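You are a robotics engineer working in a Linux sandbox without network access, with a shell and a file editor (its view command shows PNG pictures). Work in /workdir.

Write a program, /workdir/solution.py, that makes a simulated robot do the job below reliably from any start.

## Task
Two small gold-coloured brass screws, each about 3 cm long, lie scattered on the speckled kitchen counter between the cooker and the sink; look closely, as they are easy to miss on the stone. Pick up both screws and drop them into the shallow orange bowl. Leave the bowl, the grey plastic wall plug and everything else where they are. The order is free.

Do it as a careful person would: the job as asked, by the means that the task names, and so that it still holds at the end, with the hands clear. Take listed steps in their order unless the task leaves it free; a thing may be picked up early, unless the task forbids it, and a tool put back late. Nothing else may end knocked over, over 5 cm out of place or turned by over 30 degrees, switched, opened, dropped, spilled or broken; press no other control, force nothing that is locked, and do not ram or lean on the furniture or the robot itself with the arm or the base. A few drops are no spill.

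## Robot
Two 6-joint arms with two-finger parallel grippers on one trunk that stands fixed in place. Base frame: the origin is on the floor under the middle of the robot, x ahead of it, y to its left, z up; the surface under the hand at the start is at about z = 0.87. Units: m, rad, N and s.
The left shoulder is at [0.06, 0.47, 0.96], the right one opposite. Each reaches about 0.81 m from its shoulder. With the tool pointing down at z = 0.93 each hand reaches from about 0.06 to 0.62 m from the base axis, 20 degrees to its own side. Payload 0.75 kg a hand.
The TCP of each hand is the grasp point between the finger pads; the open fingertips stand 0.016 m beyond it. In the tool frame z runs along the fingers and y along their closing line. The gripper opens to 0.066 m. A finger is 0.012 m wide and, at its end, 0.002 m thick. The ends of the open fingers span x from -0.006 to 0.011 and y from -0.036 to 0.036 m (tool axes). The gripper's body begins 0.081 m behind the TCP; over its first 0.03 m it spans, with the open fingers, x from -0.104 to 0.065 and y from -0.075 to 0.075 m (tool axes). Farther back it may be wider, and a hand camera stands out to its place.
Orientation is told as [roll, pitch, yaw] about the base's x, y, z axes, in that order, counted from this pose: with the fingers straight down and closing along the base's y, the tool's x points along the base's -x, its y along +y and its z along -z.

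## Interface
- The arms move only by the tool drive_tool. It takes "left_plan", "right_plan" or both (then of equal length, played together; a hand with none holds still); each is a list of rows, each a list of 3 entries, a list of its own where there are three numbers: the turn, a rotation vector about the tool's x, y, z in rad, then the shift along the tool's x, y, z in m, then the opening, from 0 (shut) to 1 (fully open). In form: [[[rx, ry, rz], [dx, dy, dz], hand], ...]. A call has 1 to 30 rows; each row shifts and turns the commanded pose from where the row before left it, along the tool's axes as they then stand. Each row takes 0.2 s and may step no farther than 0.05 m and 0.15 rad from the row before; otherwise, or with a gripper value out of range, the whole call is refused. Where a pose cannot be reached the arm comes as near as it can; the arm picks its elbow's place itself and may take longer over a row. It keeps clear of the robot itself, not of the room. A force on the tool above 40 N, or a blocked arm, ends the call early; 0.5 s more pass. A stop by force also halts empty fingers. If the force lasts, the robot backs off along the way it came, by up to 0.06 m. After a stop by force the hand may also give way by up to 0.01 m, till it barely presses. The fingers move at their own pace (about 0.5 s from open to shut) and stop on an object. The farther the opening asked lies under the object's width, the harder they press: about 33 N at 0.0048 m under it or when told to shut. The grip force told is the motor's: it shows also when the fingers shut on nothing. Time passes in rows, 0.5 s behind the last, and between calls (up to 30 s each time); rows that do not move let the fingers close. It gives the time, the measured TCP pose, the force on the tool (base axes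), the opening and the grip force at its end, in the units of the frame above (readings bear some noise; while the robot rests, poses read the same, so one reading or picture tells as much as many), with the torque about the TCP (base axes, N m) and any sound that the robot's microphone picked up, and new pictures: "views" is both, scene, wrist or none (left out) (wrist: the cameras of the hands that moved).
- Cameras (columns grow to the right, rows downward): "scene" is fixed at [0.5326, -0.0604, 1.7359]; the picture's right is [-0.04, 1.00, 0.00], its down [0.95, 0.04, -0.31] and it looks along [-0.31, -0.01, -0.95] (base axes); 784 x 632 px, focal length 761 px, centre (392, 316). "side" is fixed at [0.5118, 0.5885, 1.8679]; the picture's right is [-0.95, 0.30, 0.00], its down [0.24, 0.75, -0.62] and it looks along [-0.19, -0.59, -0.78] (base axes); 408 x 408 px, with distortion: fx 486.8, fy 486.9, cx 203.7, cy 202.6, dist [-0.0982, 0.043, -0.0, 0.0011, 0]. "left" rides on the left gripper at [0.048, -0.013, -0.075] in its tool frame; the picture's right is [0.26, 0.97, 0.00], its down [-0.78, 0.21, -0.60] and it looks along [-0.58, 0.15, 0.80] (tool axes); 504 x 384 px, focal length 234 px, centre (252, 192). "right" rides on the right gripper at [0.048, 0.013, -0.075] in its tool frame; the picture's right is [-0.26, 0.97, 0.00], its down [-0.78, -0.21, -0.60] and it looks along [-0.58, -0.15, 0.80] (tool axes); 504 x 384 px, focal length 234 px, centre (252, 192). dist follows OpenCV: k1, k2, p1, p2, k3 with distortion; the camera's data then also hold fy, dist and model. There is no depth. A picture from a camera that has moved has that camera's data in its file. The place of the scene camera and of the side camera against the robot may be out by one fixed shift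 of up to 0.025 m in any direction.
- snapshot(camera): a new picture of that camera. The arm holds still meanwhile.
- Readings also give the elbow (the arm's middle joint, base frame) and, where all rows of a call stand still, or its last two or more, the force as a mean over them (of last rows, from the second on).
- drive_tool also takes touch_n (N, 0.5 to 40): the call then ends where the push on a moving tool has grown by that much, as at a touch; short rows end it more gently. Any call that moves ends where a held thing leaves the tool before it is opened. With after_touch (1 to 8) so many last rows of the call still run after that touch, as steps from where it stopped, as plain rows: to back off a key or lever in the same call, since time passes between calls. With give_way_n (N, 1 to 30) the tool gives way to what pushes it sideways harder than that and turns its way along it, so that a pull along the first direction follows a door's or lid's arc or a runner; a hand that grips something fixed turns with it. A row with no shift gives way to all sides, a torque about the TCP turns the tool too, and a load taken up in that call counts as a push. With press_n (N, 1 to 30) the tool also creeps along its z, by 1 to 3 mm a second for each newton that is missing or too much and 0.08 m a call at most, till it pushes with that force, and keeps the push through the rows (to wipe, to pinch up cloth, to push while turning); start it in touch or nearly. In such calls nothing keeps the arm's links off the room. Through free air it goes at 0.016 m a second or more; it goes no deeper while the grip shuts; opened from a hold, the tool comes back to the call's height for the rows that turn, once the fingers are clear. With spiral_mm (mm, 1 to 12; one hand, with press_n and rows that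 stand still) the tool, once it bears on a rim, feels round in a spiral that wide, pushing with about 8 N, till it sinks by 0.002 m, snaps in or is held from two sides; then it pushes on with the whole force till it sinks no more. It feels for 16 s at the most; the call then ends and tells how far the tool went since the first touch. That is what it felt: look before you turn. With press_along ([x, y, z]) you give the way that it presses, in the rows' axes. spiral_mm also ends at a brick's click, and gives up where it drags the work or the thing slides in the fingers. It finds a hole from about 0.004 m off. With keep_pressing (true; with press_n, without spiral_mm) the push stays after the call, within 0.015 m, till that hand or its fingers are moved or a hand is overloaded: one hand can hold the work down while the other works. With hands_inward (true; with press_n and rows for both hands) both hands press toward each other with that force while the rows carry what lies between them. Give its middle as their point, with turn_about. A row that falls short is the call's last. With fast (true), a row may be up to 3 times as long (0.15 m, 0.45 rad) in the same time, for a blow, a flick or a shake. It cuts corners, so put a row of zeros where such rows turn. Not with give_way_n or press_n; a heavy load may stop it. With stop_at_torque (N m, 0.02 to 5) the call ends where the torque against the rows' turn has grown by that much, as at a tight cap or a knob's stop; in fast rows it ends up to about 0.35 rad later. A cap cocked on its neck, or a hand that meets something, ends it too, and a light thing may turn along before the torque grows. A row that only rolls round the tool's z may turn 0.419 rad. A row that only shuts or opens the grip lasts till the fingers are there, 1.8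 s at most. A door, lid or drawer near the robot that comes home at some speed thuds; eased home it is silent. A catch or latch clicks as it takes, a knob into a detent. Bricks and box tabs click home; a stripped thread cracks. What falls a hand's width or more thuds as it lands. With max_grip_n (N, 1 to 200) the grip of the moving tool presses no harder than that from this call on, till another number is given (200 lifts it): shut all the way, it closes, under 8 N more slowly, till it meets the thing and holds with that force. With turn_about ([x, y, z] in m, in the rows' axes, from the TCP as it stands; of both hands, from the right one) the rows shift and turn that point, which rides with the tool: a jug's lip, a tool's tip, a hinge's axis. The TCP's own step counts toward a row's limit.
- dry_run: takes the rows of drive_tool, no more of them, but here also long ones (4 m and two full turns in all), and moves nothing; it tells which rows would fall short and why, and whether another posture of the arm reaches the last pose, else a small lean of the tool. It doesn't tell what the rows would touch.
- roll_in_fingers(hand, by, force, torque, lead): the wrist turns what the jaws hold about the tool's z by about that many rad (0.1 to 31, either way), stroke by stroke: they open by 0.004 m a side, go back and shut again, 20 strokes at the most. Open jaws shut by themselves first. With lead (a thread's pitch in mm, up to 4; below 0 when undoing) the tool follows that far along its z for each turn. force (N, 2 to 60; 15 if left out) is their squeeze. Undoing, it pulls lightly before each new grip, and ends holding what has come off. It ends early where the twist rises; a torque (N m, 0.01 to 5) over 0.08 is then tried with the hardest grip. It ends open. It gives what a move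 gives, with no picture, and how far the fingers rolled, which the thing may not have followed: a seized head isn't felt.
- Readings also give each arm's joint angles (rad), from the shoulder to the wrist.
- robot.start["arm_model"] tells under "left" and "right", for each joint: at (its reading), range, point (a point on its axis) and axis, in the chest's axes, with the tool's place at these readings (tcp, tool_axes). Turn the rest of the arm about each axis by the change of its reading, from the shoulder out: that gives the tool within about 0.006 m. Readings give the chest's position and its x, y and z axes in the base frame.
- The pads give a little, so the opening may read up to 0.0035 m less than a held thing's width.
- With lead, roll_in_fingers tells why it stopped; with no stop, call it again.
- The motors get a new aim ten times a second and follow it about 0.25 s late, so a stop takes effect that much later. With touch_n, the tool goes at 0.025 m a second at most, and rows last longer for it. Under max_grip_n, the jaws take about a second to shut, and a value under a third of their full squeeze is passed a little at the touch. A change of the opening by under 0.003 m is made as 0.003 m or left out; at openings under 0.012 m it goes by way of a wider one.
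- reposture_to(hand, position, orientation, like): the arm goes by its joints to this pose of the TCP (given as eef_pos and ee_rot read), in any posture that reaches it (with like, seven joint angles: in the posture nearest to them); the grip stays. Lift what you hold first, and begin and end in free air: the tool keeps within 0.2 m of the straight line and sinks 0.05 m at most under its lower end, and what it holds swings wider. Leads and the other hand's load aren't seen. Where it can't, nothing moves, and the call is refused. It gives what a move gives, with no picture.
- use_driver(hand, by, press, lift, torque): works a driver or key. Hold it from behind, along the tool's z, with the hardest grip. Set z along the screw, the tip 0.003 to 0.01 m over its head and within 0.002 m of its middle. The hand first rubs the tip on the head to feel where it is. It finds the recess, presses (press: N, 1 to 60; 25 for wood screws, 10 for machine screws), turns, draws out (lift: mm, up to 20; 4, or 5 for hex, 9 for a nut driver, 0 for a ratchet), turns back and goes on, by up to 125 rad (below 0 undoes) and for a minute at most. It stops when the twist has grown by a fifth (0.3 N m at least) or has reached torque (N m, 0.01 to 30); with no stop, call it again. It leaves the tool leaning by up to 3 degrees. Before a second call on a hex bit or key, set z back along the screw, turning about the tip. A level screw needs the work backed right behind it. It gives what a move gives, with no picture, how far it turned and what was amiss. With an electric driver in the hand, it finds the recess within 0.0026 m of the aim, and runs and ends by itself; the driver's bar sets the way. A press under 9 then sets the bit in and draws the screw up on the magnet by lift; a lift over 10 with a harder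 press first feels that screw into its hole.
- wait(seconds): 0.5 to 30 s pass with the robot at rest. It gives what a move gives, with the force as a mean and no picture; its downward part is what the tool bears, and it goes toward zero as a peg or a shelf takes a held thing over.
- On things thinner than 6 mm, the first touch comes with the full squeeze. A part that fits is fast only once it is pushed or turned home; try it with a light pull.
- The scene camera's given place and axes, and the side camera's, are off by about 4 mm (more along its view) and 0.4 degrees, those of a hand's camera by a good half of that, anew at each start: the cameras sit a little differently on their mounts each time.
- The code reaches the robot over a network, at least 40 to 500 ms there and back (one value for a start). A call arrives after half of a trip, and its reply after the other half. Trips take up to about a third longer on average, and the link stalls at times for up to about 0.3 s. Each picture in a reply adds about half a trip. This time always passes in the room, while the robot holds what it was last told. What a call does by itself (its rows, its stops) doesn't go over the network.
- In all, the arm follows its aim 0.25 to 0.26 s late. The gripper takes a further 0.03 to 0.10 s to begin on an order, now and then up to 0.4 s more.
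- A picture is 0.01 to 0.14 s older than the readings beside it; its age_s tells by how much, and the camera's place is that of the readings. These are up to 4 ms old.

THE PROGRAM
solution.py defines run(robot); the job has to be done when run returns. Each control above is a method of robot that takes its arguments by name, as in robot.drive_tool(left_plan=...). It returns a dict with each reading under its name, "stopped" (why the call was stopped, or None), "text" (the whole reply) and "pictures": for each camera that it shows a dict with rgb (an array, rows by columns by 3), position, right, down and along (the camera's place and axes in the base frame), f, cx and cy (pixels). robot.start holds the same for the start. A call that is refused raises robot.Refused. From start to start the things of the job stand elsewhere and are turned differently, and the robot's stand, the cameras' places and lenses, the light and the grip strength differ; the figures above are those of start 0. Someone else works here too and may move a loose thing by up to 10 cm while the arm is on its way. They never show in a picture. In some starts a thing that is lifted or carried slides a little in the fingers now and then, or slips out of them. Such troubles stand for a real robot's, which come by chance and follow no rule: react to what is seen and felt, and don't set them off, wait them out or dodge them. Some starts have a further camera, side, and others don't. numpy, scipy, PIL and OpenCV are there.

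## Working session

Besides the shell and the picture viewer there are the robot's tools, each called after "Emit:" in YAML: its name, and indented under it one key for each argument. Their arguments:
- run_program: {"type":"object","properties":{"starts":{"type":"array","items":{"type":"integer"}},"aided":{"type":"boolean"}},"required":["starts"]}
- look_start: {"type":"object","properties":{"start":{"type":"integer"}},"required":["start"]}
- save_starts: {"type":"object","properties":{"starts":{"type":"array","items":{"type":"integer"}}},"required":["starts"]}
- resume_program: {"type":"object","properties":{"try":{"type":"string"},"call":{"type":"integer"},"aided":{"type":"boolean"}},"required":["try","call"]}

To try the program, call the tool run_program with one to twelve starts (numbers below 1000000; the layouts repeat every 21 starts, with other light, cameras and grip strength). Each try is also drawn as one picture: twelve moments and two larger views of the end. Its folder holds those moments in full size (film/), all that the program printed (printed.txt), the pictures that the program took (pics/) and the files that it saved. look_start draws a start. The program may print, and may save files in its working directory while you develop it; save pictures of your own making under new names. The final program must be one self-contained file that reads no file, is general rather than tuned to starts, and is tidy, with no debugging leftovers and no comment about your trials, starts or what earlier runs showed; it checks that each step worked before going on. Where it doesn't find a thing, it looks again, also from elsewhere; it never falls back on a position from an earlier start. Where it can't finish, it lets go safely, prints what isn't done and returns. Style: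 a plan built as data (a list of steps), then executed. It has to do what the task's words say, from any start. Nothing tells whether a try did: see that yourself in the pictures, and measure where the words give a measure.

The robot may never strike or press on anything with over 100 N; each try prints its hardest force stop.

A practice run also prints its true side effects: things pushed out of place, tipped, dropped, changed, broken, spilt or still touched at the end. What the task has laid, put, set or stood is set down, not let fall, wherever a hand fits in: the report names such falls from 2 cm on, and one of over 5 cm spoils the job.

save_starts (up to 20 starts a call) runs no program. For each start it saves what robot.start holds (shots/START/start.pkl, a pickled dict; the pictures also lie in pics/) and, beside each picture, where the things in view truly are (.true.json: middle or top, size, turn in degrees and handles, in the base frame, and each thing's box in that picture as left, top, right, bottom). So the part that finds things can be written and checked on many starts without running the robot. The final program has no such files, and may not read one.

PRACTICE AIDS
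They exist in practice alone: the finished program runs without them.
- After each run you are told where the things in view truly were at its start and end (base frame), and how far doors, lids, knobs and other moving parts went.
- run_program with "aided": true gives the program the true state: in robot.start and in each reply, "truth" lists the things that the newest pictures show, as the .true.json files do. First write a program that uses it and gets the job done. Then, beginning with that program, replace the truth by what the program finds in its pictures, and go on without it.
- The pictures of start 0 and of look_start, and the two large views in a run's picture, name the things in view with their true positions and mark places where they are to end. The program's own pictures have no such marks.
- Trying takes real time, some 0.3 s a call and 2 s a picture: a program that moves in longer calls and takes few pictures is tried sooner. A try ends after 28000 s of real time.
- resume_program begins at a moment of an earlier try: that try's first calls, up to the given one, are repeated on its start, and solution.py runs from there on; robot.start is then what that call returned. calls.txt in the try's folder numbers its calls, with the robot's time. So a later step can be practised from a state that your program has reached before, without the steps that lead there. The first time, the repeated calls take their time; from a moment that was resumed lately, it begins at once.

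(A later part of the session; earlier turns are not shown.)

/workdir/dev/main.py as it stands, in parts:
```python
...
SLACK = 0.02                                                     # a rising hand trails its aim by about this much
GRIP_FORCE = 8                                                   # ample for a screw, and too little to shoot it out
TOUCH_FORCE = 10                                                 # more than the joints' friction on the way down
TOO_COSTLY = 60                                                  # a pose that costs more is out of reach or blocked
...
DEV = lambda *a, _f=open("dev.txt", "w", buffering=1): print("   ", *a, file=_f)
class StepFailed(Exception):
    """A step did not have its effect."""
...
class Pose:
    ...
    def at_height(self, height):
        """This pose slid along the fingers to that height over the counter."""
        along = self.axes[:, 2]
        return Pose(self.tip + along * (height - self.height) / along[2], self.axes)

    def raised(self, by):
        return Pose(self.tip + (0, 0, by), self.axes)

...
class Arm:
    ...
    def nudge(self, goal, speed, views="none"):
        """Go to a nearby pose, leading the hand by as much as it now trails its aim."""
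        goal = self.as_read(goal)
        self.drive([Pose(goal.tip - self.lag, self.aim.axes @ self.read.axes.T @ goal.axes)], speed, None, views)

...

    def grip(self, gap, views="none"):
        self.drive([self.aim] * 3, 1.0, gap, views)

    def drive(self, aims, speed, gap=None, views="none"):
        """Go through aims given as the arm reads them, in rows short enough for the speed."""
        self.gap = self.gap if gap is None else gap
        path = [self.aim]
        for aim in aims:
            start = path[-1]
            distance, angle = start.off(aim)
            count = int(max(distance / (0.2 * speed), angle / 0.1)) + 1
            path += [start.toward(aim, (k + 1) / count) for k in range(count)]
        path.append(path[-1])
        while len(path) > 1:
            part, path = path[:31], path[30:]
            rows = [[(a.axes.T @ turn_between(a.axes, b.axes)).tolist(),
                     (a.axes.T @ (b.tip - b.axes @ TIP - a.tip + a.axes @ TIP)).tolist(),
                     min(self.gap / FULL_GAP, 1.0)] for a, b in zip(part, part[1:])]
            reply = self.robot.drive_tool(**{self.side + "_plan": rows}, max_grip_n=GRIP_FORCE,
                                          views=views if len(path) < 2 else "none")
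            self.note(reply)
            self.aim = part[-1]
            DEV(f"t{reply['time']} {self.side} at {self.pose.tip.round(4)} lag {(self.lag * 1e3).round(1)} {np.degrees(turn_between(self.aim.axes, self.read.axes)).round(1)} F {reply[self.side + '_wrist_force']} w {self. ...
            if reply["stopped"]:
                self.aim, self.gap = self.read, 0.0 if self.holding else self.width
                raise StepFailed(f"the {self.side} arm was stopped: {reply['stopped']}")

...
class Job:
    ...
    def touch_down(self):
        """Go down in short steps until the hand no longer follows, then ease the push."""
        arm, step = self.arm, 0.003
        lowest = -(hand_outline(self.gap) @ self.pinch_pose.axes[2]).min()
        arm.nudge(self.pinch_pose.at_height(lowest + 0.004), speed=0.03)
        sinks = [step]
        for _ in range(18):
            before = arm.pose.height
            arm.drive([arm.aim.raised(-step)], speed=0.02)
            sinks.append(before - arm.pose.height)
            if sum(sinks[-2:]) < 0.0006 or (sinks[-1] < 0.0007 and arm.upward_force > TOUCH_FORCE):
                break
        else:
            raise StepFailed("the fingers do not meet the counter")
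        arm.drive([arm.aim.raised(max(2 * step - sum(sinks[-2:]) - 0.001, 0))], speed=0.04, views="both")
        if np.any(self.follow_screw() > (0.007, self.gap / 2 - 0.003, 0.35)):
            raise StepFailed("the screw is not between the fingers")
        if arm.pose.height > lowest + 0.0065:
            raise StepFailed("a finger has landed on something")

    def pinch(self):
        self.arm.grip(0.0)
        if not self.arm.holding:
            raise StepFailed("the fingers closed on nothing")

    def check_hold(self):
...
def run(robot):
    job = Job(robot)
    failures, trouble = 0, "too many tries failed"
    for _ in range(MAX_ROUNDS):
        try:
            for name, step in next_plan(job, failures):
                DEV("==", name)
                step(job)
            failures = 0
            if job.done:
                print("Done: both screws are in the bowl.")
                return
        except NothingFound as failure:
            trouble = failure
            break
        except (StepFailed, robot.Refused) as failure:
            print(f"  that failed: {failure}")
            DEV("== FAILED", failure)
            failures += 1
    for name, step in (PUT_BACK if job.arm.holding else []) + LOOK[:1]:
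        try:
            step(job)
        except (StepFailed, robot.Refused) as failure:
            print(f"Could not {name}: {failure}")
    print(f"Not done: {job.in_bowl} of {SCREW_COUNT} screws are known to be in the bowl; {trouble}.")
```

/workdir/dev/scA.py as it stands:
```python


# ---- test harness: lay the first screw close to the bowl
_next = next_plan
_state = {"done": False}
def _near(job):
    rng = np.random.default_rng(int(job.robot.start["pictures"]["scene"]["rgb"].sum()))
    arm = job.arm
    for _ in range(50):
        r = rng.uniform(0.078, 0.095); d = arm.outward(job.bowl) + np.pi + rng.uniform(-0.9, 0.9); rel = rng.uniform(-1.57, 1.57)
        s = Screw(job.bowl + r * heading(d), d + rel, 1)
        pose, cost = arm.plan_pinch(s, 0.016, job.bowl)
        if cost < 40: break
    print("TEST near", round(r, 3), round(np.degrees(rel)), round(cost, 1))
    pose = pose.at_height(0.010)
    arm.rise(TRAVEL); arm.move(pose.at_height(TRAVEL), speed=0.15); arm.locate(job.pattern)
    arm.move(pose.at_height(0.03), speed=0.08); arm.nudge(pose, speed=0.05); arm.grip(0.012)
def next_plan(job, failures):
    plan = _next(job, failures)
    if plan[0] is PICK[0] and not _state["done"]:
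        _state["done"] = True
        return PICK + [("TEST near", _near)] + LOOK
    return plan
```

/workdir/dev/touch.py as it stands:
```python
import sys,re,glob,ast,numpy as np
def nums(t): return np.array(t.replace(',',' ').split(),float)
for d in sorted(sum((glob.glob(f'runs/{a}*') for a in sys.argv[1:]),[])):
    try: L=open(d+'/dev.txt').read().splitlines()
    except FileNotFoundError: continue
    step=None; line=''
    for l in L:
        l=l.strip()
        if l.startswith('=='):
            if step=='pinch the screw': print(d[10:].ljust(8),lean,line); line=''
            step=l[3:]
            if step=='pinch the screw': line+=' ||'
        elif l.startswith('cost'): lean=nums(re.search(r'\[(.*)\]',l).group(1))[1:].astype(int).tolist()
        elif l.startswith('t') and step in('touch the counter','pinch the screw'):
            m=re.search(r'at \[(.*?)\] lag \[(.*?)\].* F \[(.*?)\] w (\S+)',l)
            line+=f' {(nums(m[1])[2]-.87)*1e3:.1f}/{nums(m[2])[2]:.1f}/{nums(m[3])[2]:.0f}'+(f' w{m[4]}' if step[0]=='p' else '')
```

```bash
cd /workdir && python - <<'EOF'
import re
p='dev/main.py'; s=open(p).read()
def rep(a,b,n=1):
    global s
    assert s.count(a)==n,(a,s.count(a))
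    s=s.replace(a,b)
rep("""GRIP_FORCE = 8                                                   # ample for a screw, and too little to shoot it out
""","""PINCH_FORCE = 20                                                 # enough to slide the fingertips over the stone
HOLD_FORCE = 8                                                   # ample for a screw, and too little to shoot it out
""")
rep("""    def grip(self, gap, views="none"):
        self.drive([self.aim] * 3, 1.0, gap, views)

    def drive(self, aims, speed, gap=None, views="none"):""","""    def grip(self, gap, views="none", force=HOLD_FORCE):
        self.drive([self.aim] * 3, 1.0, gap, views, force)

    def drive(self, aims, speed, gap=None, views="none", force=HOLD_FORCE):""")
rep("max_grip_n=GRIP_FORCE,","max_grip_n=force,")
rep("arm.nudge(self.pinch_pose.at_height(lowest + 0.004), speed=0.03)","arm.nudge(self.pinch_pose.at_height(lowest + 0.005), speed=0.03)")
rep("arm.drive([arm.aim.raised(max(2 * step - sum(sinks[-2:]) - 0.001, 0))], speed=0.04, views=\"both\")","arm.drive([arm.aim.raised(0.005)], speed=0.04, views=\"both\")")
rep("lowest + 0.0065:","lowest + 0.01:")
rep("""        self.arm.grip(0.0)
        if not self.arm.holding:
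            raise StepFailed("the fingers closed on nothing")
""","""        self.arm.grip(0.0, force=PINCH_FORCE)
        if not self.arm.holding:
            self.arm.grip(self.gap)
            raise StepFailed("the fingers did not close on the screw")
""")
rep("""                DEV("==", name)
""","""                DEV("==", name)
""")
open(p,'w').write(s)
EOF
cat dev/main.py dev/scA.py > solution.py; python -c "import solution"; rm -f dev.txt
```

```text
(no output)
```

Emit:
run_program:
  starts: [28,23]

```text
start 28: the program ran to its end; ended at 93 s after 37 calls; force stops 0; side effects: none; picture: runs/013_start28/film.png
truly, at the start (base frame, m): wood screw middle [0.304, 0.297, 0.873], turned -136.0 degrees; bowl middle [0.531, 0.244, 0.896], turned -42.0 degrees; wood screw middle [0.314, 0.163, 0.873], turned -67.0 degrees; milk jug middle [0.633, 0.501, 0.94], turned -110.0 degrees; back right burner knob middle [0.264, 0.52, 0.735], turned to 0.0 degrees (shut 0.0, open 160.0); front right burner knob middle [0.264, 0.42, 0.735], turned to 0.0 degrees (shut 0.0, open 160.0); back left burner knob middle [0.264, 0.62, 0.735], turned to 0.0 degrees (shut 0.0, open 160.0)
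truly, at the end (base frame, m): wood screw middle [0.526, 0.234, 0.878], turned -115.0 degrees; bowl middle [0.531, 0.244, 0.896], turned -42.0 degrees; milk jug middle [0.633, 0.501, 0.94], turned -110.0 degrees; back right burner knob middle [0.264, 0.52, 0.735], turned to 0.0 degrees (shut 0.0, open 160.0); front right burner knob middle [0.264, 0.42, 0.735], turned to 0.0 degrees (shut 0.0, open 160.0); back left burner knob middle [0.264, 0.62, 0.735], turned to 0.0 degrees (shut 0.0, open 160.0)
truly, parts that move: back right burner knob turns from 0 (shut) to 160 (open) degrees: 0 at the start, 0 to 0 on the way, 0 at the end; front right burner knob turns from 0 (shut) to 160 (open) degrees: 0 at the start, 0 to 0 on the way, 0 at the end; back left burner knob turns from 0 (shut) to 160 (open) degrees: 0 at the start, 0 to 0 on the way, 0 at the end; pot cupboard door turns from 0 (shut) to 95 (open) degrees: 0 at the start, 0 to 0 on the way, 0 at the end
TEST near 0.084 -5 1.8
Done: both screws are in the bowl.

start 23: the program ran to its end; ended at 249 s after 98 calls; force stops 0; side effects: none; picture: runs/013_start23/film.png
truly, at the start (base frame, m): wood screw middle [0.31, 0.073, 0.873], turned 155.0 degrees; bowl middle [0.492, 0.058, 0.896], turned 72.0 degrees; wood screw middle [0.308, 0.016, 0.873], turned 114.0 degrees; wall plug middle [0.46, -0.113, 0.873], turned -30.0 degrees
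truly, at the end (base frame, m): wood screw middle [0.485, 0.056, 0.878], turned 49.0 degrees; bowl middle [0.492, 0.058, 0.896], turned 72.0 degrees; wood screw middle [0.43, 0.108, 0.873], turned -31.0 degrees; milk jug middle [0.633, 0.451, 0.94], turned -110.0 degrees; front right burner knob middle [0.264, 0.37, 0.735], turned to 0.0 degrees (shut 0.0, open 160.0)
truly, parts that move: back right burner knob turns from 0 (shut) to 160 (open) degrees: 0 at the start, 0 to 0 on the way, 0 at the end; back left burner knob turns from 0 (shut) to 160 (open) degrees: 0 at the start, 0 to 0 on the way, 0 at the end; front right burner knob turns from 0 (shut) to 160 (open) degrees: 0 at the start, 0 to 0 on the way, 0 at the end; pot cupboard door turns from 0 (shut) to 95 (open) degrees: 0 at the start, 0 to 0 on the way, 0 at the end
TEST near 0.081 -77 20.2
  that failed: the fingers cannot get at the screw
  that failed: the bowl is in the fingers' way
  that failed: the bowl is in the fingers' way
  that failed: the fingers cannot get at the screw
  that failed: the bowl is in the fingers' way
Not done: 1 of 2 screws are known to be in the bowl; no further screw is in sight and reach.
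```

```bash
cd /workdir && python dev/touch.py 013; grep -v -E "^\s+(reg|in bowl|bowl)" runs/013_start23/dev.txt | cut -c1-200 | sed -n 45,140p
```

```text
tart23   [0, 0]  5.8/7.3/6 1.7/6.2/5 -0.3/7.2/8 -0.4/10.1/13 -0.3/5.2/1 || -0.5/5.0/3 w0.0057
tart23   [0, 0]  5.0/7.6/6 2.4/8.0/6 -0.9/7.7/3 -0.9/10.7/8 -1.0/13.6/13 -0.9/8.7/4 || -0.4/8.7/4 w0.0057
tart28   [0, 0]  5.4/1.8/6 5.1/4.5/15 5.2/-0.4/1 || 5.1/-0.3/2 w0.0059
tart28   [0, 0]  5.4/5.1/12 5.4/8.1/21 5.5/3.2/6 || 5.0/3.2/3 w0.0059
    t53.2 left at [0.3177 0.0642 0.9682] lag [-1.1  2.   3.2] [-0.1 -0.   0.1] F [-9.1, 14.6, -4.1] w 0.0656 g0.1 None []
    bars [([0.3186, 0.0613], 65, 0.28, 1.0), ([0.4374, 0.0969], 59, 0.244, 0.74)]
    cost 0.25 [-115.    0.    0.]
    == line the fingers up with it
    t55.6 left at [0.319  0.0614 0.917 ] lag [0.3 0.  7. ] [-0.3 -0.1 -0.1] F [2.1, -2.1, 4.6] w 0.0447 g0.0 None []
    bars [([0.4862, -0.0253], -63, 0.771, 0.0), ([0.3186, 0.0611], 65, 0.298, 1.0), ([0.4554, 0.049], -79, 0.092, 0.0), ([0.4337, 0.0901], 49, 0.062, 0.15)]
    miss -0.3 -0.4 0.2 h 47.7
    t57.6 left at [0.3189 0.0605 0.8926] lag [ 0.7 -0.6  7.7] [-0.8 -0.4 -0.2] F [1.4, -2.8, 5.8] w 0.0235 g0.0 None []
    bars [([0.3183, 0.0606], 65, 0.309, 0.98)]
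    miss -0.1 -0.9 -0.0 h 22.5
    == touch the counter
    t59.5 left at [0.3193 0.0605 0.875 ] lag [ 1.7 -0.7  7.6] [-0.7 -0.4 -0.2] F [1.8, -2.9, 5.6] w 0.0235 g0.0 None []
    t60.6 left at [0.3183 0.0601 0.8724] lag [ 0.7 -1.1  8. ] [-0.7 -0.4 -0.2] F [2.3, -3.1, 5.5] w 0.0235 g0.1 None []
    t61.6 left at [0.3183 0.0604 0.8691] lag [ 0.6 -0.8  7.7] [-0.6 -0.3 -0.2] F [-7.2, 12.9, 2.9] w 0.0238 g0.6 None []
    t62.6 left at [0.3183 0.0603 0.8691] lag [ 0.6 -0.9 10.7] [-0.6 -0.3 -0.2] F [-3.9, 7.9, 7.6] w 0.0235 g0.1 None []
    t63.7 left at [0.3186 0.0601 0.869 ] lag [ 1.  -1.1 13.6] [-0.7 -0.4 -0.2] F [-1.8, 5.3, 13.3] w 0.0231 g0.1 None []
    t64.7 left at [0.3184 0.0604 0.8691] lag [ 0.8 -0.9  8.7] [-0.5 -0.4 -0.2] F [-7.5, 12.3, 3.7] w 0.0235 g0.0 None []
    bars [([0.3183, 0.0607], 65, 0.401, 0.92)]
    miss 0.2 0.1 -0.2 h -0.4
    == pinch the screw
    t67.3 left at [0.3188 0.0599 0.8696] lag [ 1.5 -1.5  8.7] [-0.6 -0.5 -0.2] F [-5.6, 10.0, 3.7] w 0.0057 g20.2 None []
    == lift it
    t69.2 left at [0.3171 0.0617 0.896 ] lag [ -1.7   1.8 -14. ] [1.7 1.1 0.1] F [0.3, -0.1, -8.0] w 0.0062 g8.1 None []
    == carry it over the bowl
    drop 0.38 [0.493 0.04  0.889] [-44. -14.   0.]
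    t73.8 left at [0.4768 0.0543 0.9668] lag [-2.9  0.6  1.8] [ 0.1  0.4 -0.4] F [-14.7, 14.4, -4.1] w 0.0062 g8.1 None []
    == lower it into the bowl
    t76.0 left at [0.4903 0.0424 0.9068] lag [-0.6 -0.4  4.2] [-0.2 -0.  -0.3] F [-0.7, -0.3, 4.2] w 0.0055 g6.6 None []
    t77.2 left at [0.4933 0.0403 0.8908] lag [-0.8 -0.6  6.3] [-0.3  0.1 -0.2] F [-0.5, 0.1, 4.1] w 0.0055 g7.0 None []
    == let it go
    t79.7 left at [0.4936 0.0402 0.8919] lag [-0.3 -1.   6.4] [-0.3  0.  -0.1] F [-2.5, 2.2, -1.6] w 0.0156 g0.1 None []
    t81.7 left at [0.4802 0.0526 0.9638] lag [ -0.1  -0.2 -21.2] [ 1.6  1.8 -0.1] F [-0.6, 0.1, -7.6] w 0.0156 g0.1 None []
    t83.5 left at [0.4801 0.0522 0.9675] lag [ -0.2  -0.6 -17.5] [ 1.5  1.8 -0.1] F [3.3, -4.0, -4.7] w 0.066 g0.1 None []
    == move the hands out of the view
    t87.9 left at [0.3025 0.4703 1.1245] lag [ 2.5  0.1 -5.5] [-1.1  1.1 -0.3] F [2.2, -0.9, -7.0] w 0.066 g0.0 None []
    == look over the counter
    bars []
    == look again with the hand cameras
    t92.2 left at [0.4695 0.0785 1.0236] lag [-0.3 -0.1  3.6] [-0.2  0.2  0.2] F [-15.5, 15.6, -8.2] w 0.066 g0.0 None []
    bars []
    t95.5 left at [0.311  0.2572 1.0182] lag [ 1.  -2.8 -1.8] [-0.1  0.5 -0.2] F [9.7, -9.0, 3.6] w 0.066 g0.0 None []
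    bars [([0.4389, 0.0986], 60, 0.136, 0.94)]
    t98.8 left at [0.303  0.472  1.1266] lag [ 3.   1.8 -3.4] [-1.   0.6 -0.2] F [-1.8, -0.7, -6.8] w 0.066 g0.0 None []
    == choose a screw and a hand
    == hover over the screw
    cost 70.17 [-120.  -40.   30.]
    == FAILED the fingers cannot get at the screw
    == move the hands out of the view
    == look over the counter
    bars []
    == look again with the hand cameras
    t103.3 left at [0.4678 0.0803 1.0243] lag [-2.1  1.8  4.3] [-0.4  0.4  0.2] F [-15.1, 15.2, -8.6] w 0.066 g0.0 None []
    bars []
    t106.5 left at [0.3116 0.2554 1.0187] lag [ 1.6 -4.6 -1.3] [-0.1  0.2 -0.3] F [9.4, -8.6, 2.3] w 0.066 g0.1 None []
    bars [([0.4403, 0.1013], 59, 0.13, 0.93)]
    t109.8 left at [0.3007 0.4694 1.1243] lag [ 0.7 -0.8 -5.7] [-1.   0.9 -0.3] F [0.8, -0.6, -7.0] w 0.066 g0.0 None []
    == choose a screw and a hand
    == hover over the screw
    cost 22.14 [-121.  -40.   30.]
    t115.0 left at [0.4179 0.2037 0.9675] lag [-2.2  0.6  2.5] [-0.4  0.1 -0. ] F [-11.3, 4.1, -0.1] w 0.066 g0.1 None []
    bars [([0.4386, 0.0986], 60, 0.335, 1.0)]
    cost 23.2 [-120.  -40.   30.]
    == line the fingers up with it
    t117.4 left at [0.4275 0.1402 0.9142] lag [-2.1  0.8  4.2] [-0.6  0.2 -0.4] F [-8.6, 6.6, 1.4] w 0.0411 g0.1 None []
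    bars [([0.4381, 0.0976], 61, 0.409, 1.0)]
    miss 6.8 1.1 1.3 h 45.1
    t120.0 left at [0.4352 0.1211 0.8924] lag [-2.6 -1.   4.6] [-0.5 -0.1 -0.4] F [-1.4, 1.9, 3.9] w 0.015 g0.1 None []
    bars [([0.4379, 0.0969], 61, 0.466, 0.81), ([0.4318, 0.1314], -77, 0.069, 0.58)]
    == FAILED the bowl is in the fingers' way
    == move the hands out of the view
    t122.8 left at [0.4173 0.1994 0.982 ] lag [ 0.7 -0.9 -3. ] [-0.3  0.7 -0.2] F [11.3, -6.5, -1.8] w 0.015 g0.2 None []
    t127.9 left at [0.2984 0.4709 1.1294] lag [-1.6  0.7 -0.6] [-1.3 -0.2 -0.7] F [-8.1, -0.7, -10.7] w 0.066 g0.1 None []
    == look over the counter
    bars []
    == look again with the hand cameras
    t132.0 left at [0.4696 0.0789 1.023 ] lag [-0.4  0.4  3. ] [-0.3 -0.   0.2] F [-14.9, 15.3, -9.3] w 0.066 g0.0 None []
    bars []
    t135.4 left at [0.3107 0.258  1.0188] lag [ 0.7 -2.  -1.2] [ 0.1  0.5 -0.2] F [8.9, -9.2, 3.1] w 0.066 g0.0 None []
    bars [([0.4396, 0.1003], 61, 0.115, 0.92)]
    t138.8 left at [0.3004 0.4699 1.1282] lag [ 0.4 -0.3 -1.8] [-0.9  0.6 -0.3] F [-1.9, -2.3, -8.1] w 0.066 g0.1 None []
    == choose a screw and a hand
    == hover over the screw
    cost 22.11 [-119.  -40.   30.]
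    t144.0 left at [0.4147 0.2031 0.968 ] lag [-2.5  1.5  3. ] [-0.4  0.1  0. ] F [-10.8, 3.2, -0.3] w 0.066 g0.1 None []
    bars [([0.4385, 0.0984], 61, 0.396, 1.0)]
    cost 23.34 [-119.  -40.   30.]
    == line the fingers up with it
    t146.6 left at [0.4258 0.1396 0.9131] lag [-3.6  0.5  3.1] [-0.4 -0.1 -0.3] F [-7.9, 3.5, 3.3] w 0.0389 g0.0 None []
    bars [([0.4383, 0.0976], 61, 0.447, 1.0)]
    == FAILED the bowl is in the fingers' way
    == move the hands out of the view
    t149.1 left at [0.4151 0.1958 0.9804] lag [ 1.4 -2.1 -4.6] [-0.4  0.7 -0.1] F [11.7, -5.9, -2.3] w 0.015 g0.0 None []
    t154.1 left at [0.2982 0.4708 1.1288] lag [-1.8  0.6 -1.2] [-1.3 -0.3 -0.5] F [-6.7, -1.5, -9.8] w 0.0658 g0.1 None []
    == look over the counter
    bars []
    == look again with the hand cameras
```

View /workdir/runs/013_start23/film.png

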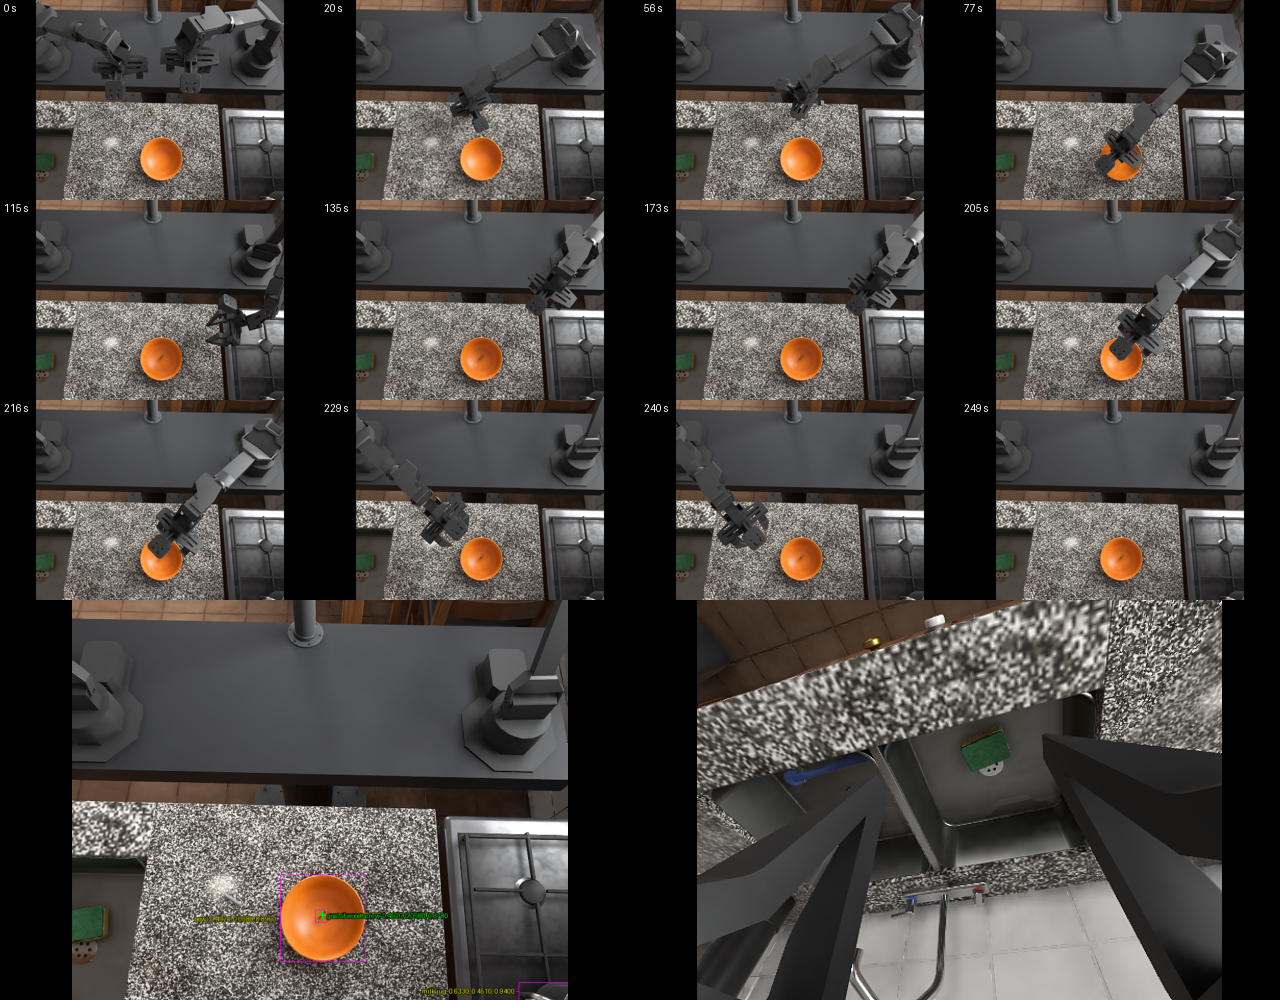

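```bash
cd /workdir && cp dev/main.py solution.py
```

```text
(no output)
```

Emit:
run_program:
  starts: [100,101,102,103,104,105,106,107,108,109,110,111]

```text
start 100: the program ran to its end; ended at 83 s after 39 calls; force stops 0; side effects: none; picture: runs/014_start100/film.png
truly, at the start (base frame, m): wood screw middle [0.317, 0.02, 0.873], turned 87.0 degrees; bowl middle [0.484, -0.071, 0.896], turned 105.0 degrees; wood screw middle [0.336, -0.185, 0.873], turned 19.0 degrees; wall plug middle [0.46, -0.228, 0.873], turned -30.0 degrees
truly, at the end (base frame, m): wood screw middle [0.475, -0.061, 0.878], turned -45.0 degrees; bowl middle [0.484, -0.071, 0.896], turned 105.0 degrees; wood screw middle [0.497, -0.086, 0.878], turned -53.0 degrees; wall plug middle [0.46, -0.228, 0.873], turned -30.0 degrees; milk jug middle [0.633, 0.451, 0.94], turned -110.0 degrees; back right burner knob middle [0.264, 0.47, 0.735], turned to 0.0 degrees (shut 0.0, open 160.0); back left burner knob middle [0.264, 0.57, 0.735], turned to 0.0 degrees (shut 0.0, open 160.0); front right burner knob middle [0.264, 0.37, 0.735], turned to 0.0 degrees (shut 0.0, open 160.0); sponge middle [0.5, -0.46, 0.729]
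truly, parts that move: back right burner knob turns from 0 (shut) to 160 (open) degrees: 0 at the start, 0 to 0 on the way, 0 at the end; back left burner knob turns from 0 (shut) to 160 (open) degrees: 0 at the start, 0 to 0 on the way, 0 at the end; front right burner knob turns from 0 (shut) to 160 (open) degrees: 0 at the start, 0 to 0 on the way, 0 at the end; left sink cupboard door turns from 0 (shut) to 95 (open) degrees: 0 at the start, 0 to 0 on the way, 0 at the end; pot cupboard door turns from 0 (shut) to 95 (open) degrees: 0 at the start, 0 to 0 on the way, 0 at the end
Done: both screws are in the bowl.

start 101: the program ran to its end; ended at 80 s after 40 calls; force stops 0; side effects: none; picture: runs/014_start101/film.png
truly, at the start (base frame, m): wood screw middle [0.286, 0.089, 0.873], turned -145.0 degrees; bowl middle [0.41, 0.105, 0.896], turned 63.0 degrees; wood screw middle [0.281, 0.031, 0.873], turned -155.0 degrees; wall plug middle [0.416, -0.16, 0.873], turned -30.0 degrees; front right burner knob middle [0.264, 0.37, 0.735], turned to 0.0 degrees (shut 0.0, open 160.0)
truly, at the end (base frame, m): wood screw middle [0.4, 0.102, 0.878], turned -139.0 degrees; bowl middle [0.41, 0.105, 0.896], turned 63.0 degrees; wood screw middle [0.413, 0.117, 0.878], turned -133.0 degrees; milk jug middle [0.633, 0.451, 0.94], turned -110.0 degrees; back right burner knob middle [0.264, 0.47, 0.735], turned to 0.0 degrees (shut 0.0, open 160.0); back left burner knob middle [0.264, 0.57, 0.735], turned to 0.0 degrees (shut 0.0, open 160.0); front right burner knob middle [0.264, 0.37, 0.735], turned to 0.0 degrees (shut 0.0, open 160.0); wall plug middle [0.416, -0.16, 0.873], turned -30.0 degrees
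truly, parts that move: front right burner knob turns from 0 (shut) to 160 (open) degrees: 0 at the start, 0 to 0 on the way, 0 at the end; back right burner knob turns from 0 (shut) to 160 (open) degrees: 0 at the start, 0 to 0 on the way, 0 at the end; back left burner knob turns from 0 (shut) to 160 (open) degrees: 0 at the start, 0 to 0 on the way, 0 at the end; pot cupboard door turns from 0 (shut) to 95 (open) degrees: 0 at the start, 0 to 0 on the way, 0 at the end
Done: both screws are in the bowl.

start 102: the program ran to its end; ended at 88 s after 39 calls; force stops 0; side effects: none; picture: runs/014_start102/film.png
truly, at the start (base frame, m): wood screw middle [0.319, 0.097, 0.873], turned -64.0 degrees; bowl middle [0.549, 0.096, 0.896], turned 14.0 degrees; wood screw middle [0.308, 0.008, 0.873], turned 5.0 degrees; wall plug middle [0.46, -0.069, 0.873], turned -30.0 degrees; front right burner knob middle [0.264, 0.37, 0.735], turned to 0.0 degrees (shut 0.0, open 160.0)
truly, at the end (base frame, m): wood screw middle [0.556, 0.104, 0.878], turned -127.0 degrees; bowl middle [0.549, 0.096, 0.896], turned 14.0 degrees; wood screw middle [0.547, 0.088, 0.878], turned 54.0 degrees; milk jug middle [0.633, 0.451, 0.94], turned -110.0 degrees
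truly, parts that move: front right burner knob turns from 0 (shut) to 160 (open) degrees: 0 at the start, 0 to 0 on the way, 0 at the end; back right burner knob turns from 0 (shut) to 160 (open) degrees: 0 at the start, 0 to 0 on the way, 0 at the end; back left burner knob turns from 0 (shut) to 160 (open) degrees: 0 at the start, 0 to 0 on the way, 0 at the end; pot cupboard door turns from 0 (shut) to 95 (open) degrees: 0 at the start, 0 to 0 on the way, 0 at the end
Done: both screws are in the bowl.

start 103: the program ran to its end; ended at 81 s after 40 calls; force stops 0; side effects: none; picture: runs/014_start103/film.png
truly, at the start (base frame, m): wood screw middle [0.333, 0.208, 0.873], turned -106.0 degrees; bowl middle [0.57, 0.104, 0.896], turned 15.0 degrees; wood screw middle [0.336, 0.171, 0.873], turned 118.0 degrees; front right burner knob middle [0.264, 0.37, 0.735], turned to 0.0 degrees (shut 0.0, open 160.0); milk jug middle [0.633, 0.451, 0.94], turned -110.0 degrees; back right burner knob middle [0.264, 0.47, 0.735], turned to 0.0 degrees (shut 0.0, open 160.0); wall plug middle [0.46, -0.016, 0.873], turned -30.0 degrees
truly, at the end (base frame, m): wood screw middle [0.578, 0.118, 0.878], turned -123.0 degrees; bowl middle [0.57, 0.104, 0.896], turned 15.0 degrees; wood screw middle [0.572, 0.101, 0.878], turned -113.0 degrees; milk jug middle [0.633, 0.451, 0.94], turned -110.0 degrees; back right burner knob middle [0.264, 0.47, 0.735], turned to 0.0 degrees (shut 0.0, open 160.0); front right burner knob middle [0.264, 0.37, 0.735], turned to 0.0 degrees (shut 0.0, open 160.0); back left burner knob middle [0.264, 0.57, 0.735], turned to 0.0 degrees (shut 0.0, open 160.0)
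truly, parts that move: front right burner knob turns from 0 (shut) to 160 (open) degrees: 0 at the start, 0 to 0 on the way, 0 at the end; back right burner knob turns from 0 (shut) to 160 (open) degrees: 0 at the start, 0 to 0 on the way, 0 at the end; back left burner knob turns from 0 (shut) to 160 (open) degrees: 0 at the start, 0 to 0 on the way, 0 at the end; pot cupboard door turns from 0 (shut) to 95 (open) degrees: 0 at the start, 0 to 0 on the way, 0 at the end
Done: both screws are in the bowl.

start 104: the program ran to its end; ended at 88 s after 43 calls; force stops 0; side effects: none; picture: runs/014_start104/film.png
truly, at the start (base frame, m): wood screw middle [0.324, 0.249, 0.873], turned -17.0 degrees; bowl middle [0.494, 0.128, 0.896], turned -144.0 degrees; wood screw middle [0.334, 0.065, 0.873], turned -29.0 degrees; front right burner knob middle [0.264, 0.37, 0.735], turned to 0.0 degrees (shut 0.0, open 160.0); milk jug middle [0.633, 0.451, 0.94], turned -110.0 degrees; back right burner knob middle [0.264, 0.47, 0.735], turned to 0.0 degrees (shut 0.0, open 160.0); wall plug middle [0.46, -0.015, 0.873], turned -30.0 degrees; back left burner knob middle [0.264, 0.57, 0.735], turned to 0.0 degrees (shut 0.0, open 160.0)
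truly, at the end (base frame, m): wood screw middle [0.484, 0.112, 0.878], turned -112.0 degrees; bowl middle [0.494, 0.128, 0.896], turned -144.0 degrees; wood screw middle [0.5, 0.136, 0.878], turned 50.0 degrees; back right burner knob middle [0.264, 0.47, 0.735], turned to 0.0 degrees (shut 0.0, open 160.0); milk jug middle [0.633, 0.451, 0.94], turned -110.0 degrees; back left burner knob middle [0.264, 0.57, 0.735], turned to 0.0 degrees (shut 0.0, open 160.0); front right burner knob middle [0.264, 0.37, 0.735], turned to 0.0 degrees (shut 0.0, open 160.0)
truly, parts that move: front right burner knob turns from 0 (shut) to 160 (open) degrees: 0 at the start, 0 to 0 on the way, 0 at the end; back right burner knob turns from 0 (shut) to 160 (open) degrees: 0 at the start, 0 to 0 on the way, 0 at the end; back left burner knob turns from 0 (shut) to 160 (open) degrees: 0 at the start, 0 to 0 on the way, 0 at the end; pot cupboard door turns from 0 (shut) to 95 (open) degrees: 0 at the start, 0 to 0 on the way, 0 at the end
Done: both screws are in the bowl.

start 105: the program ran to its end; ended at 93 s after 46 calls; force stops 0; side effects: none; picture: runs/014_start105/film.png
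truly, at the start (base frame, m): wood screw middle [0.329, -0.055, 0.873], turned -113.0 degrees; bowl middle [0.463, -0.044, 0.896], turned 13.0 degrees; wood screw middle [0.319, -0.104, 0.873], turned -19.0 degrees; wall plug middle [0.46, -0.22, 0.873], turned -30.0 degrees
truly, at the end (base frame, m): wood screw middle [0.442, -0.036, 0.878], turned 138.0 degrees; bowl middle [0.463, -0.044, 0.896], turned 13.0 degrees; wood screw middle [0.468, -0.053, 0.878], turned -47.0 degrees; milk jug middle [0.633, 0.451, 0.94], turned -110.0 degrees; back right burner knob middle [0.264, 0.47, 0.735], turned to 0.0 degrees (shut 0.0, open 160.0); wall plug middle [0.46, -0.22, 0.873], turned -30.0 degrees; back left burner knob middle [0.264, 0.57, 0.735], turned to 0.0 degrees (shut 0.0, open 160.0); front right burner knob middle [0.264, 0.37, 0.735], turned to 0.0 degrees (shut 0.0, open 160.0)
truly, parts that move: back right burner knob turns from 0 (shut) to 160 (open) degrees: 0 at the start, 0 to 0 on the way, 0 at the end; back left burner knob turns from 0 (shut) to 160 (open) degrees: 0 at the start, 0 to 0 on the way, 0 at the end; front right burner knob turns from 0 (shut) to 160 (open) degrees: 0 at the start, 0 to 0 on the way, 0 at the end; pot cupboard door turns from 0 (shut) to 95 (open) degrees: 0 at the start, 0 to 0 on the way, 0 at the end
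Done: both screws are in the bowl.

start 106: the program ran to its end; ended at 75 s after 40 calls; force stops 0; side effects: none; picture: runs/014_start106/film.png
truly, at the start (base frame, m): wood screw middle [0.374, 0.22, 0.873], turned 19.0 degrees; bowl middle [0.491, 0.202, 0.896], turned 95.0 degrees; wood screw middle [0.357, 0.139, 0.873], turned 66.0 degrees; front right burner knob middle [0.314, 0.42, 0.735], turned to 0.0 degrees (shut 0.0, open 160.0)
truly, at the end (base frame, m): wood screw middle [0.501, 0.21, 0.878], turned 57.0 degrees; bowl middle [0.491, 0.202, 0.896], turned 95.0 degrees; wood screw middle [0.487, 0.189, 0.878], turned 59.0 degrees; back right burner knob middle [0.314, 0.52, 0.735], turned to 0.0 degrees (shut 0.0, open 160.0); front right burner knob middle [0.314, 0.42, 0.735], turned to 0.0 degrees (shut 0.0, open 160.0); milk jug middle [0.683, 0.501, 0.94], turned -110.0 degrees; back left burner knob middle [0.314, 0.62, 0.735], turned to 0.0 degrees (shut 0.0, open 160.0)
truly, parts that move: front right burner knob turns from 0 (shut) to 160 (open) degrees: 0 at the start, 0 to 0 on the way, 0 at the end; back right burner knob turns from 0 (shut) to 160 (open) degrees: 0 at the start, 0 to 0 on the way, 0 at the end; back left burner knob turns from 0 (shut) to 160 (open) degrees: 0 at the start, 0 to 0 on the way, 0 at the end; pot cupboard door turns from 0 (shut) to 95 (open) degrees: 0 at the start, 0 to 0 on the way, 0 at the end
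Done: both screws are in the bowl.

start 107: the program ran to its end; ended at 101 s after 41 calls; force stops 0; side effects: none; picture: runs/014_start107/film.png
truly, at the start (base frame, m): wood screw middle [0.31, 0.073, 0.873], turned 155.0 degrees; bowl middle [0.492, 0.058, 0.896], turned 72.0 degrees; wood screw middle [0.308, 0.016, 0.873], turned 114.0 degrees; wall plug middle [0.46, -0.113, 0.873], turned -30.0 degrees; front right burner knob middle [0.264, 0.37, 0.735], turned to 0.0 degrees (shut 0.0, open 160.0)
truly, at the end (base frame, m): wood screw middle [0.495, 0.068, 0.878], turned -135.0 degrees; bowl middle [0.492, 0.058, 0.896], turned 72.0 degrees; wood screw middle [0.484, 0.048, 0.878], turned 43.0 degrees; milk jug middle [0.633, 0.451, 0.94], turned -110.0 degrees; back right burner knob middle [0.264, 0.47, 0.735], turned to 0.0 degrees (shut 0.0, open 160.0); front right burner knob middle [0.264, 0.37, 0.735], turned to 0.0 degrees (shut 0.0, open 160.0)
truly, parts that move: front right burner knob turns from 0 (shut) to 160 (open) degrees: 0 at the start, 0 to 0 on the way, 0 at the end; back right burner knob turns from 0 (shut) to 160 (open) degrees: 0 at the start, 0 to 0 on the way, 0 at the end; back left burner knob turns from 0 (shut) to 160 (open) degrees: 0 at the start, 0 to 0 on the way, 0 at the end; front left burner knob turns from 0 (shut) to 160 (open) degrees: 0 at the start, 0 to 0 on the way, 0 at the end; pot cupboard door turns from 0 (shut) to 95 (open) degrees: 0 at the start, 0 to 0 on the way, 0 at the end
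Done: both screws are in the bowl.

start 108: the program ran to its end; ended at 83 s after 42 calls; force stops 0; side effects: none; picture: runs/014_start108/film.png
truly, at the start (base frame, m): wood screw middle [0.348, 0.071, 0.873], turned -7.0 degrees; bowl middle [0.479, -0.034, 0.896], turned 87.0 degrees; wood screw middle [0.34, -0.134, 0.873], turned 139.0 degrees; wall plug middle [0.46, -0.219, 0.873], turned -30.0 degrees
truly, at the end (base frame, m): wood screw middle [0.48, -0.046, 0.878], turned -46.0 degrees; bowl middle [0.479, -0.034, 0.896], turned 87.0 degrees; wood screw middle [0.467, -0.023, 0.878], turned -41.0 degrees; milk jug middle [0.633, 0.451, 0.94], turned -110.0 degrees; wall plug middle [0.46, -0.219, 0.873], turned -30.0 degrees; back right burner knob middle [0.264, 0.47, 0.735], turned to 0.0 degrees (shut 0.0, open 160.0); back left burner knob middle [0.264, 0.57, 0.735], turned to 0.0 degrees (shut 0.0, open 160.0); front right burner knob middle [0.264, 0.37, 0.735], turned to 0.0 degrees (shut 0.0, open 160.0)
truly, parts that move: back right burner knob turns from 0 (shut) to 160 (open) degrees: 0 at the start, 0 to 0 on the way, 0 at the end; front right burner knob turns from 0 (shut) to 160 (open) degrees: 0 at the start, 0 to 0 on the way, 0 at the end; back left burner knob turns from 0 (shut) to 160 (open) degrees: 0 at the start, 0 to 0 on the way, 0 at the end; pot cupboard door turns from 0 (shut) to 95 (open) degrees: 0 at the start, 0 to 0 on the way, 0 at the end
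Done: both screws are in the bowl.

start 109: the program ran to its end; ended at 78 s after 39 calls; force stops 0; side effects: none; picture: runs/014_start109/film.png
truly, at the start (base frame, m): wood screw middle [0.355, -0.171, 0.873], turned 41.0 degrees; bowl middle [0.604, -0.095, 0.896], turned -98.0 degrees; wood screw middle [0.352, -0.262, 0.873], turned 153.0 degrees; wall plug middle [0.51, -0.271, 0.873], turned -30.0 degrees; milk jug middle [0.683, 0.401, 0.94], turned -110.0 degrees; front left burner knob middle [0.314, 0.62, 0.735], turned to 0.0 degrees (shut 0.0, open 160.0); sponge middle [0.55, -0.51, 0.729]
truly, at the end (base frame, m): wood screw middle [0.614, -0.103, 0.878], turned 122.0 degrees; bowl middle [0.604, -0.095, 0.896], turned -98.0 degrees; wood screw middle [0.603, -0.085, 0.878], turned 123.0 degrees; wall plug middle [0.51, -0.271, 0.873], turned -30.0 degrees; front left burner knob middle [0.314, 0.62, 0.735], turned to 0.0 degrees (shut 0.0, open 160.0); milk jug middle [0.683, 0.401, 0.94], turned -110.0 degrees
truly, parts that move: front left burner knob turns from 0 (shut) to 160 (open) degrees: 0 at the start, 0 to 0 on the way, 0 at the end; left sink cupboard door turns from 0 (shut) to 95 (open) degrees: 0 at the start, 0 to 0 on the way, 0 at the end; back left burner knob turns from 0 (shut) to 160 (open) degrees: 0 at the start, 0 to 0 on the way, 0 at the end; back right burner knob turns from 0 (shut) to 160 (open) degrees: 0 at the start, 0 to 0 on the way, 0 at the end; front right burner knob turns from 0 (shut) to 160 (open) degrees: 0 at the start, 0 to 0 on the way, 0 at the end; pot cupboard door turns from 0 (shut) to 95 (open) degrees: 0 at the start, 0 to 0 on the way, 0 at the end
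Done: both screws are in the bowl.

start 110: the program ran to its end; ended at 95 s after 44 calls; force stops 0; side effects: none; picture: runs/014_start110/film.png
truly, at the start (base frame, m): wood screw middle [0.308, 0.2, 0.873], turned 158.0 degrees; bowl middle [0.578, 0.082, 0.896], turned -168.0 degrees; wood screw middle [0.299, 0.061, 0.873], turned -29.0 degrees; wall plug middle [0.46, -0.01, 0.873], turned -30.0 degrees; milk jug middle [0.633, 0.451, 0.94], turned -110.0 degrees; front right burner knob middle [0.264, 0.37, 0.735], turned to 0.0 degrees (shut 0.0, open 160.0); back right burner knob middle [0.264, 0.47, 0.735], turned to 0.0 degrees (shut 0.0, open 160.0)
truly, at the end (base frame, m): wood screw middle [0.588, 0.106, 0.878], turned 56.0 degrees; bowl middle [0.578, 0.082, 0.896], turned -168.0 degrees; wood screw middle [0.582, 0.071, 0.878], turned 58.0 degrees; milk jug middle [0.633, 0.451, 0.94], turned -110.0 degrees; back right burner knob middle [0.264, 0.47, 0.735], turned to 0.0 degrees (shut 0.0, open 160.0); front right burner knob middle [0.264, 0.37, 0.735], turned to 0.0 degrees (shut 0.0, open 160.0)
truly, parts that move: front right burner knob turns from 0 (shut) to 160 (open) degrees: 0 at the start, 0 to 0 on the way, 0 at the end; back right burner knob turns from 0 (shut) to 160 (open) degrees: 0 at the start, 0 to 0 on the way, 0 at the end; back left burner knob turns from 0 (shut) to 160 (open) degrees: 0 at the start, 0 to 0 on the way, 0 at the end; pot cupboard door turns from 0 (shut) to 95 (open) degrees: 0 at the start, 0 to 0 on the way, 0 at the end
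Done: both screws are in the bowl.

start 111: the program ran to its end; ended at 87 s after 37 calls; force stops 0; side effects: none; picture: runs/014_start111/film.png
truly, at the start (base frame, m): wood screw middle [0.324, 0.204, 0.873], turned 169.0 degrees; bowl middle [0.542, 0.193, 0.896], turned -110.0 degrees; wood screw middle [0.338, 0.021, 0.873], turned 28.0 degrees; milk jug middle [0.633, 0.451, 0.94], turned -110.0 degrees; front right burner knob middle [0.264, 0.37, 0.735], turned to 0.0 degrees (shut 0.0, open 160.0); wall plug middle [0.46, -0.022, 0.873], turned -30.0 degrees; back right burner knob middle [0.264, 0.47, 0.735], turned to 0.0 degrees (shut 0.0, open 160.0)
truly, at the end (base frame, m): wood screw middle [0.549, 0.208, 0.878], turned -120.0 degrees; bowl middle [0.542, 0.193, 0.896], turned -110.0 degrees; wood screw middle [0.541, 0.189, 0.878], turned 61.0 degrees; milk jug middle [0.633, 0.451, 0.94], turned -110.0 degrees; back right burner knob middle [0.264, 0.47, 0.735], turned to 0.0 degrees (shut 0.0, open 160.0); back left burner knob middle [0.264, 0.57, 0.735], turned to 0.0 degrees (shut 0.0, open 160.0); front right burner knob middle [0.264, 0.37, 0.735], turned to 0.0 degrees (shut 0.0, open 160.0)
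truly, parts that move: front right burner knob turns from 0 (shut) to 160 (open) degrees: 0 at the start, 0 to 0 on the way, 0 at the end; back right burner knob turns from 0 (shut) to 160 (open) degrees: 0 at the start, 0 to 0 on the way, 0 at the end; back left burner knob turns from 0 (shut) to 160 (open) degrees: 0 at the start, 0 to 0 on the way, 0 at the end; pot cupboard door turns from 0 (shut) to 95 (open) degrees: 0 at the start, 0 to 0 on the way, 0 at the end
Done: both screws are in the bowl.
```

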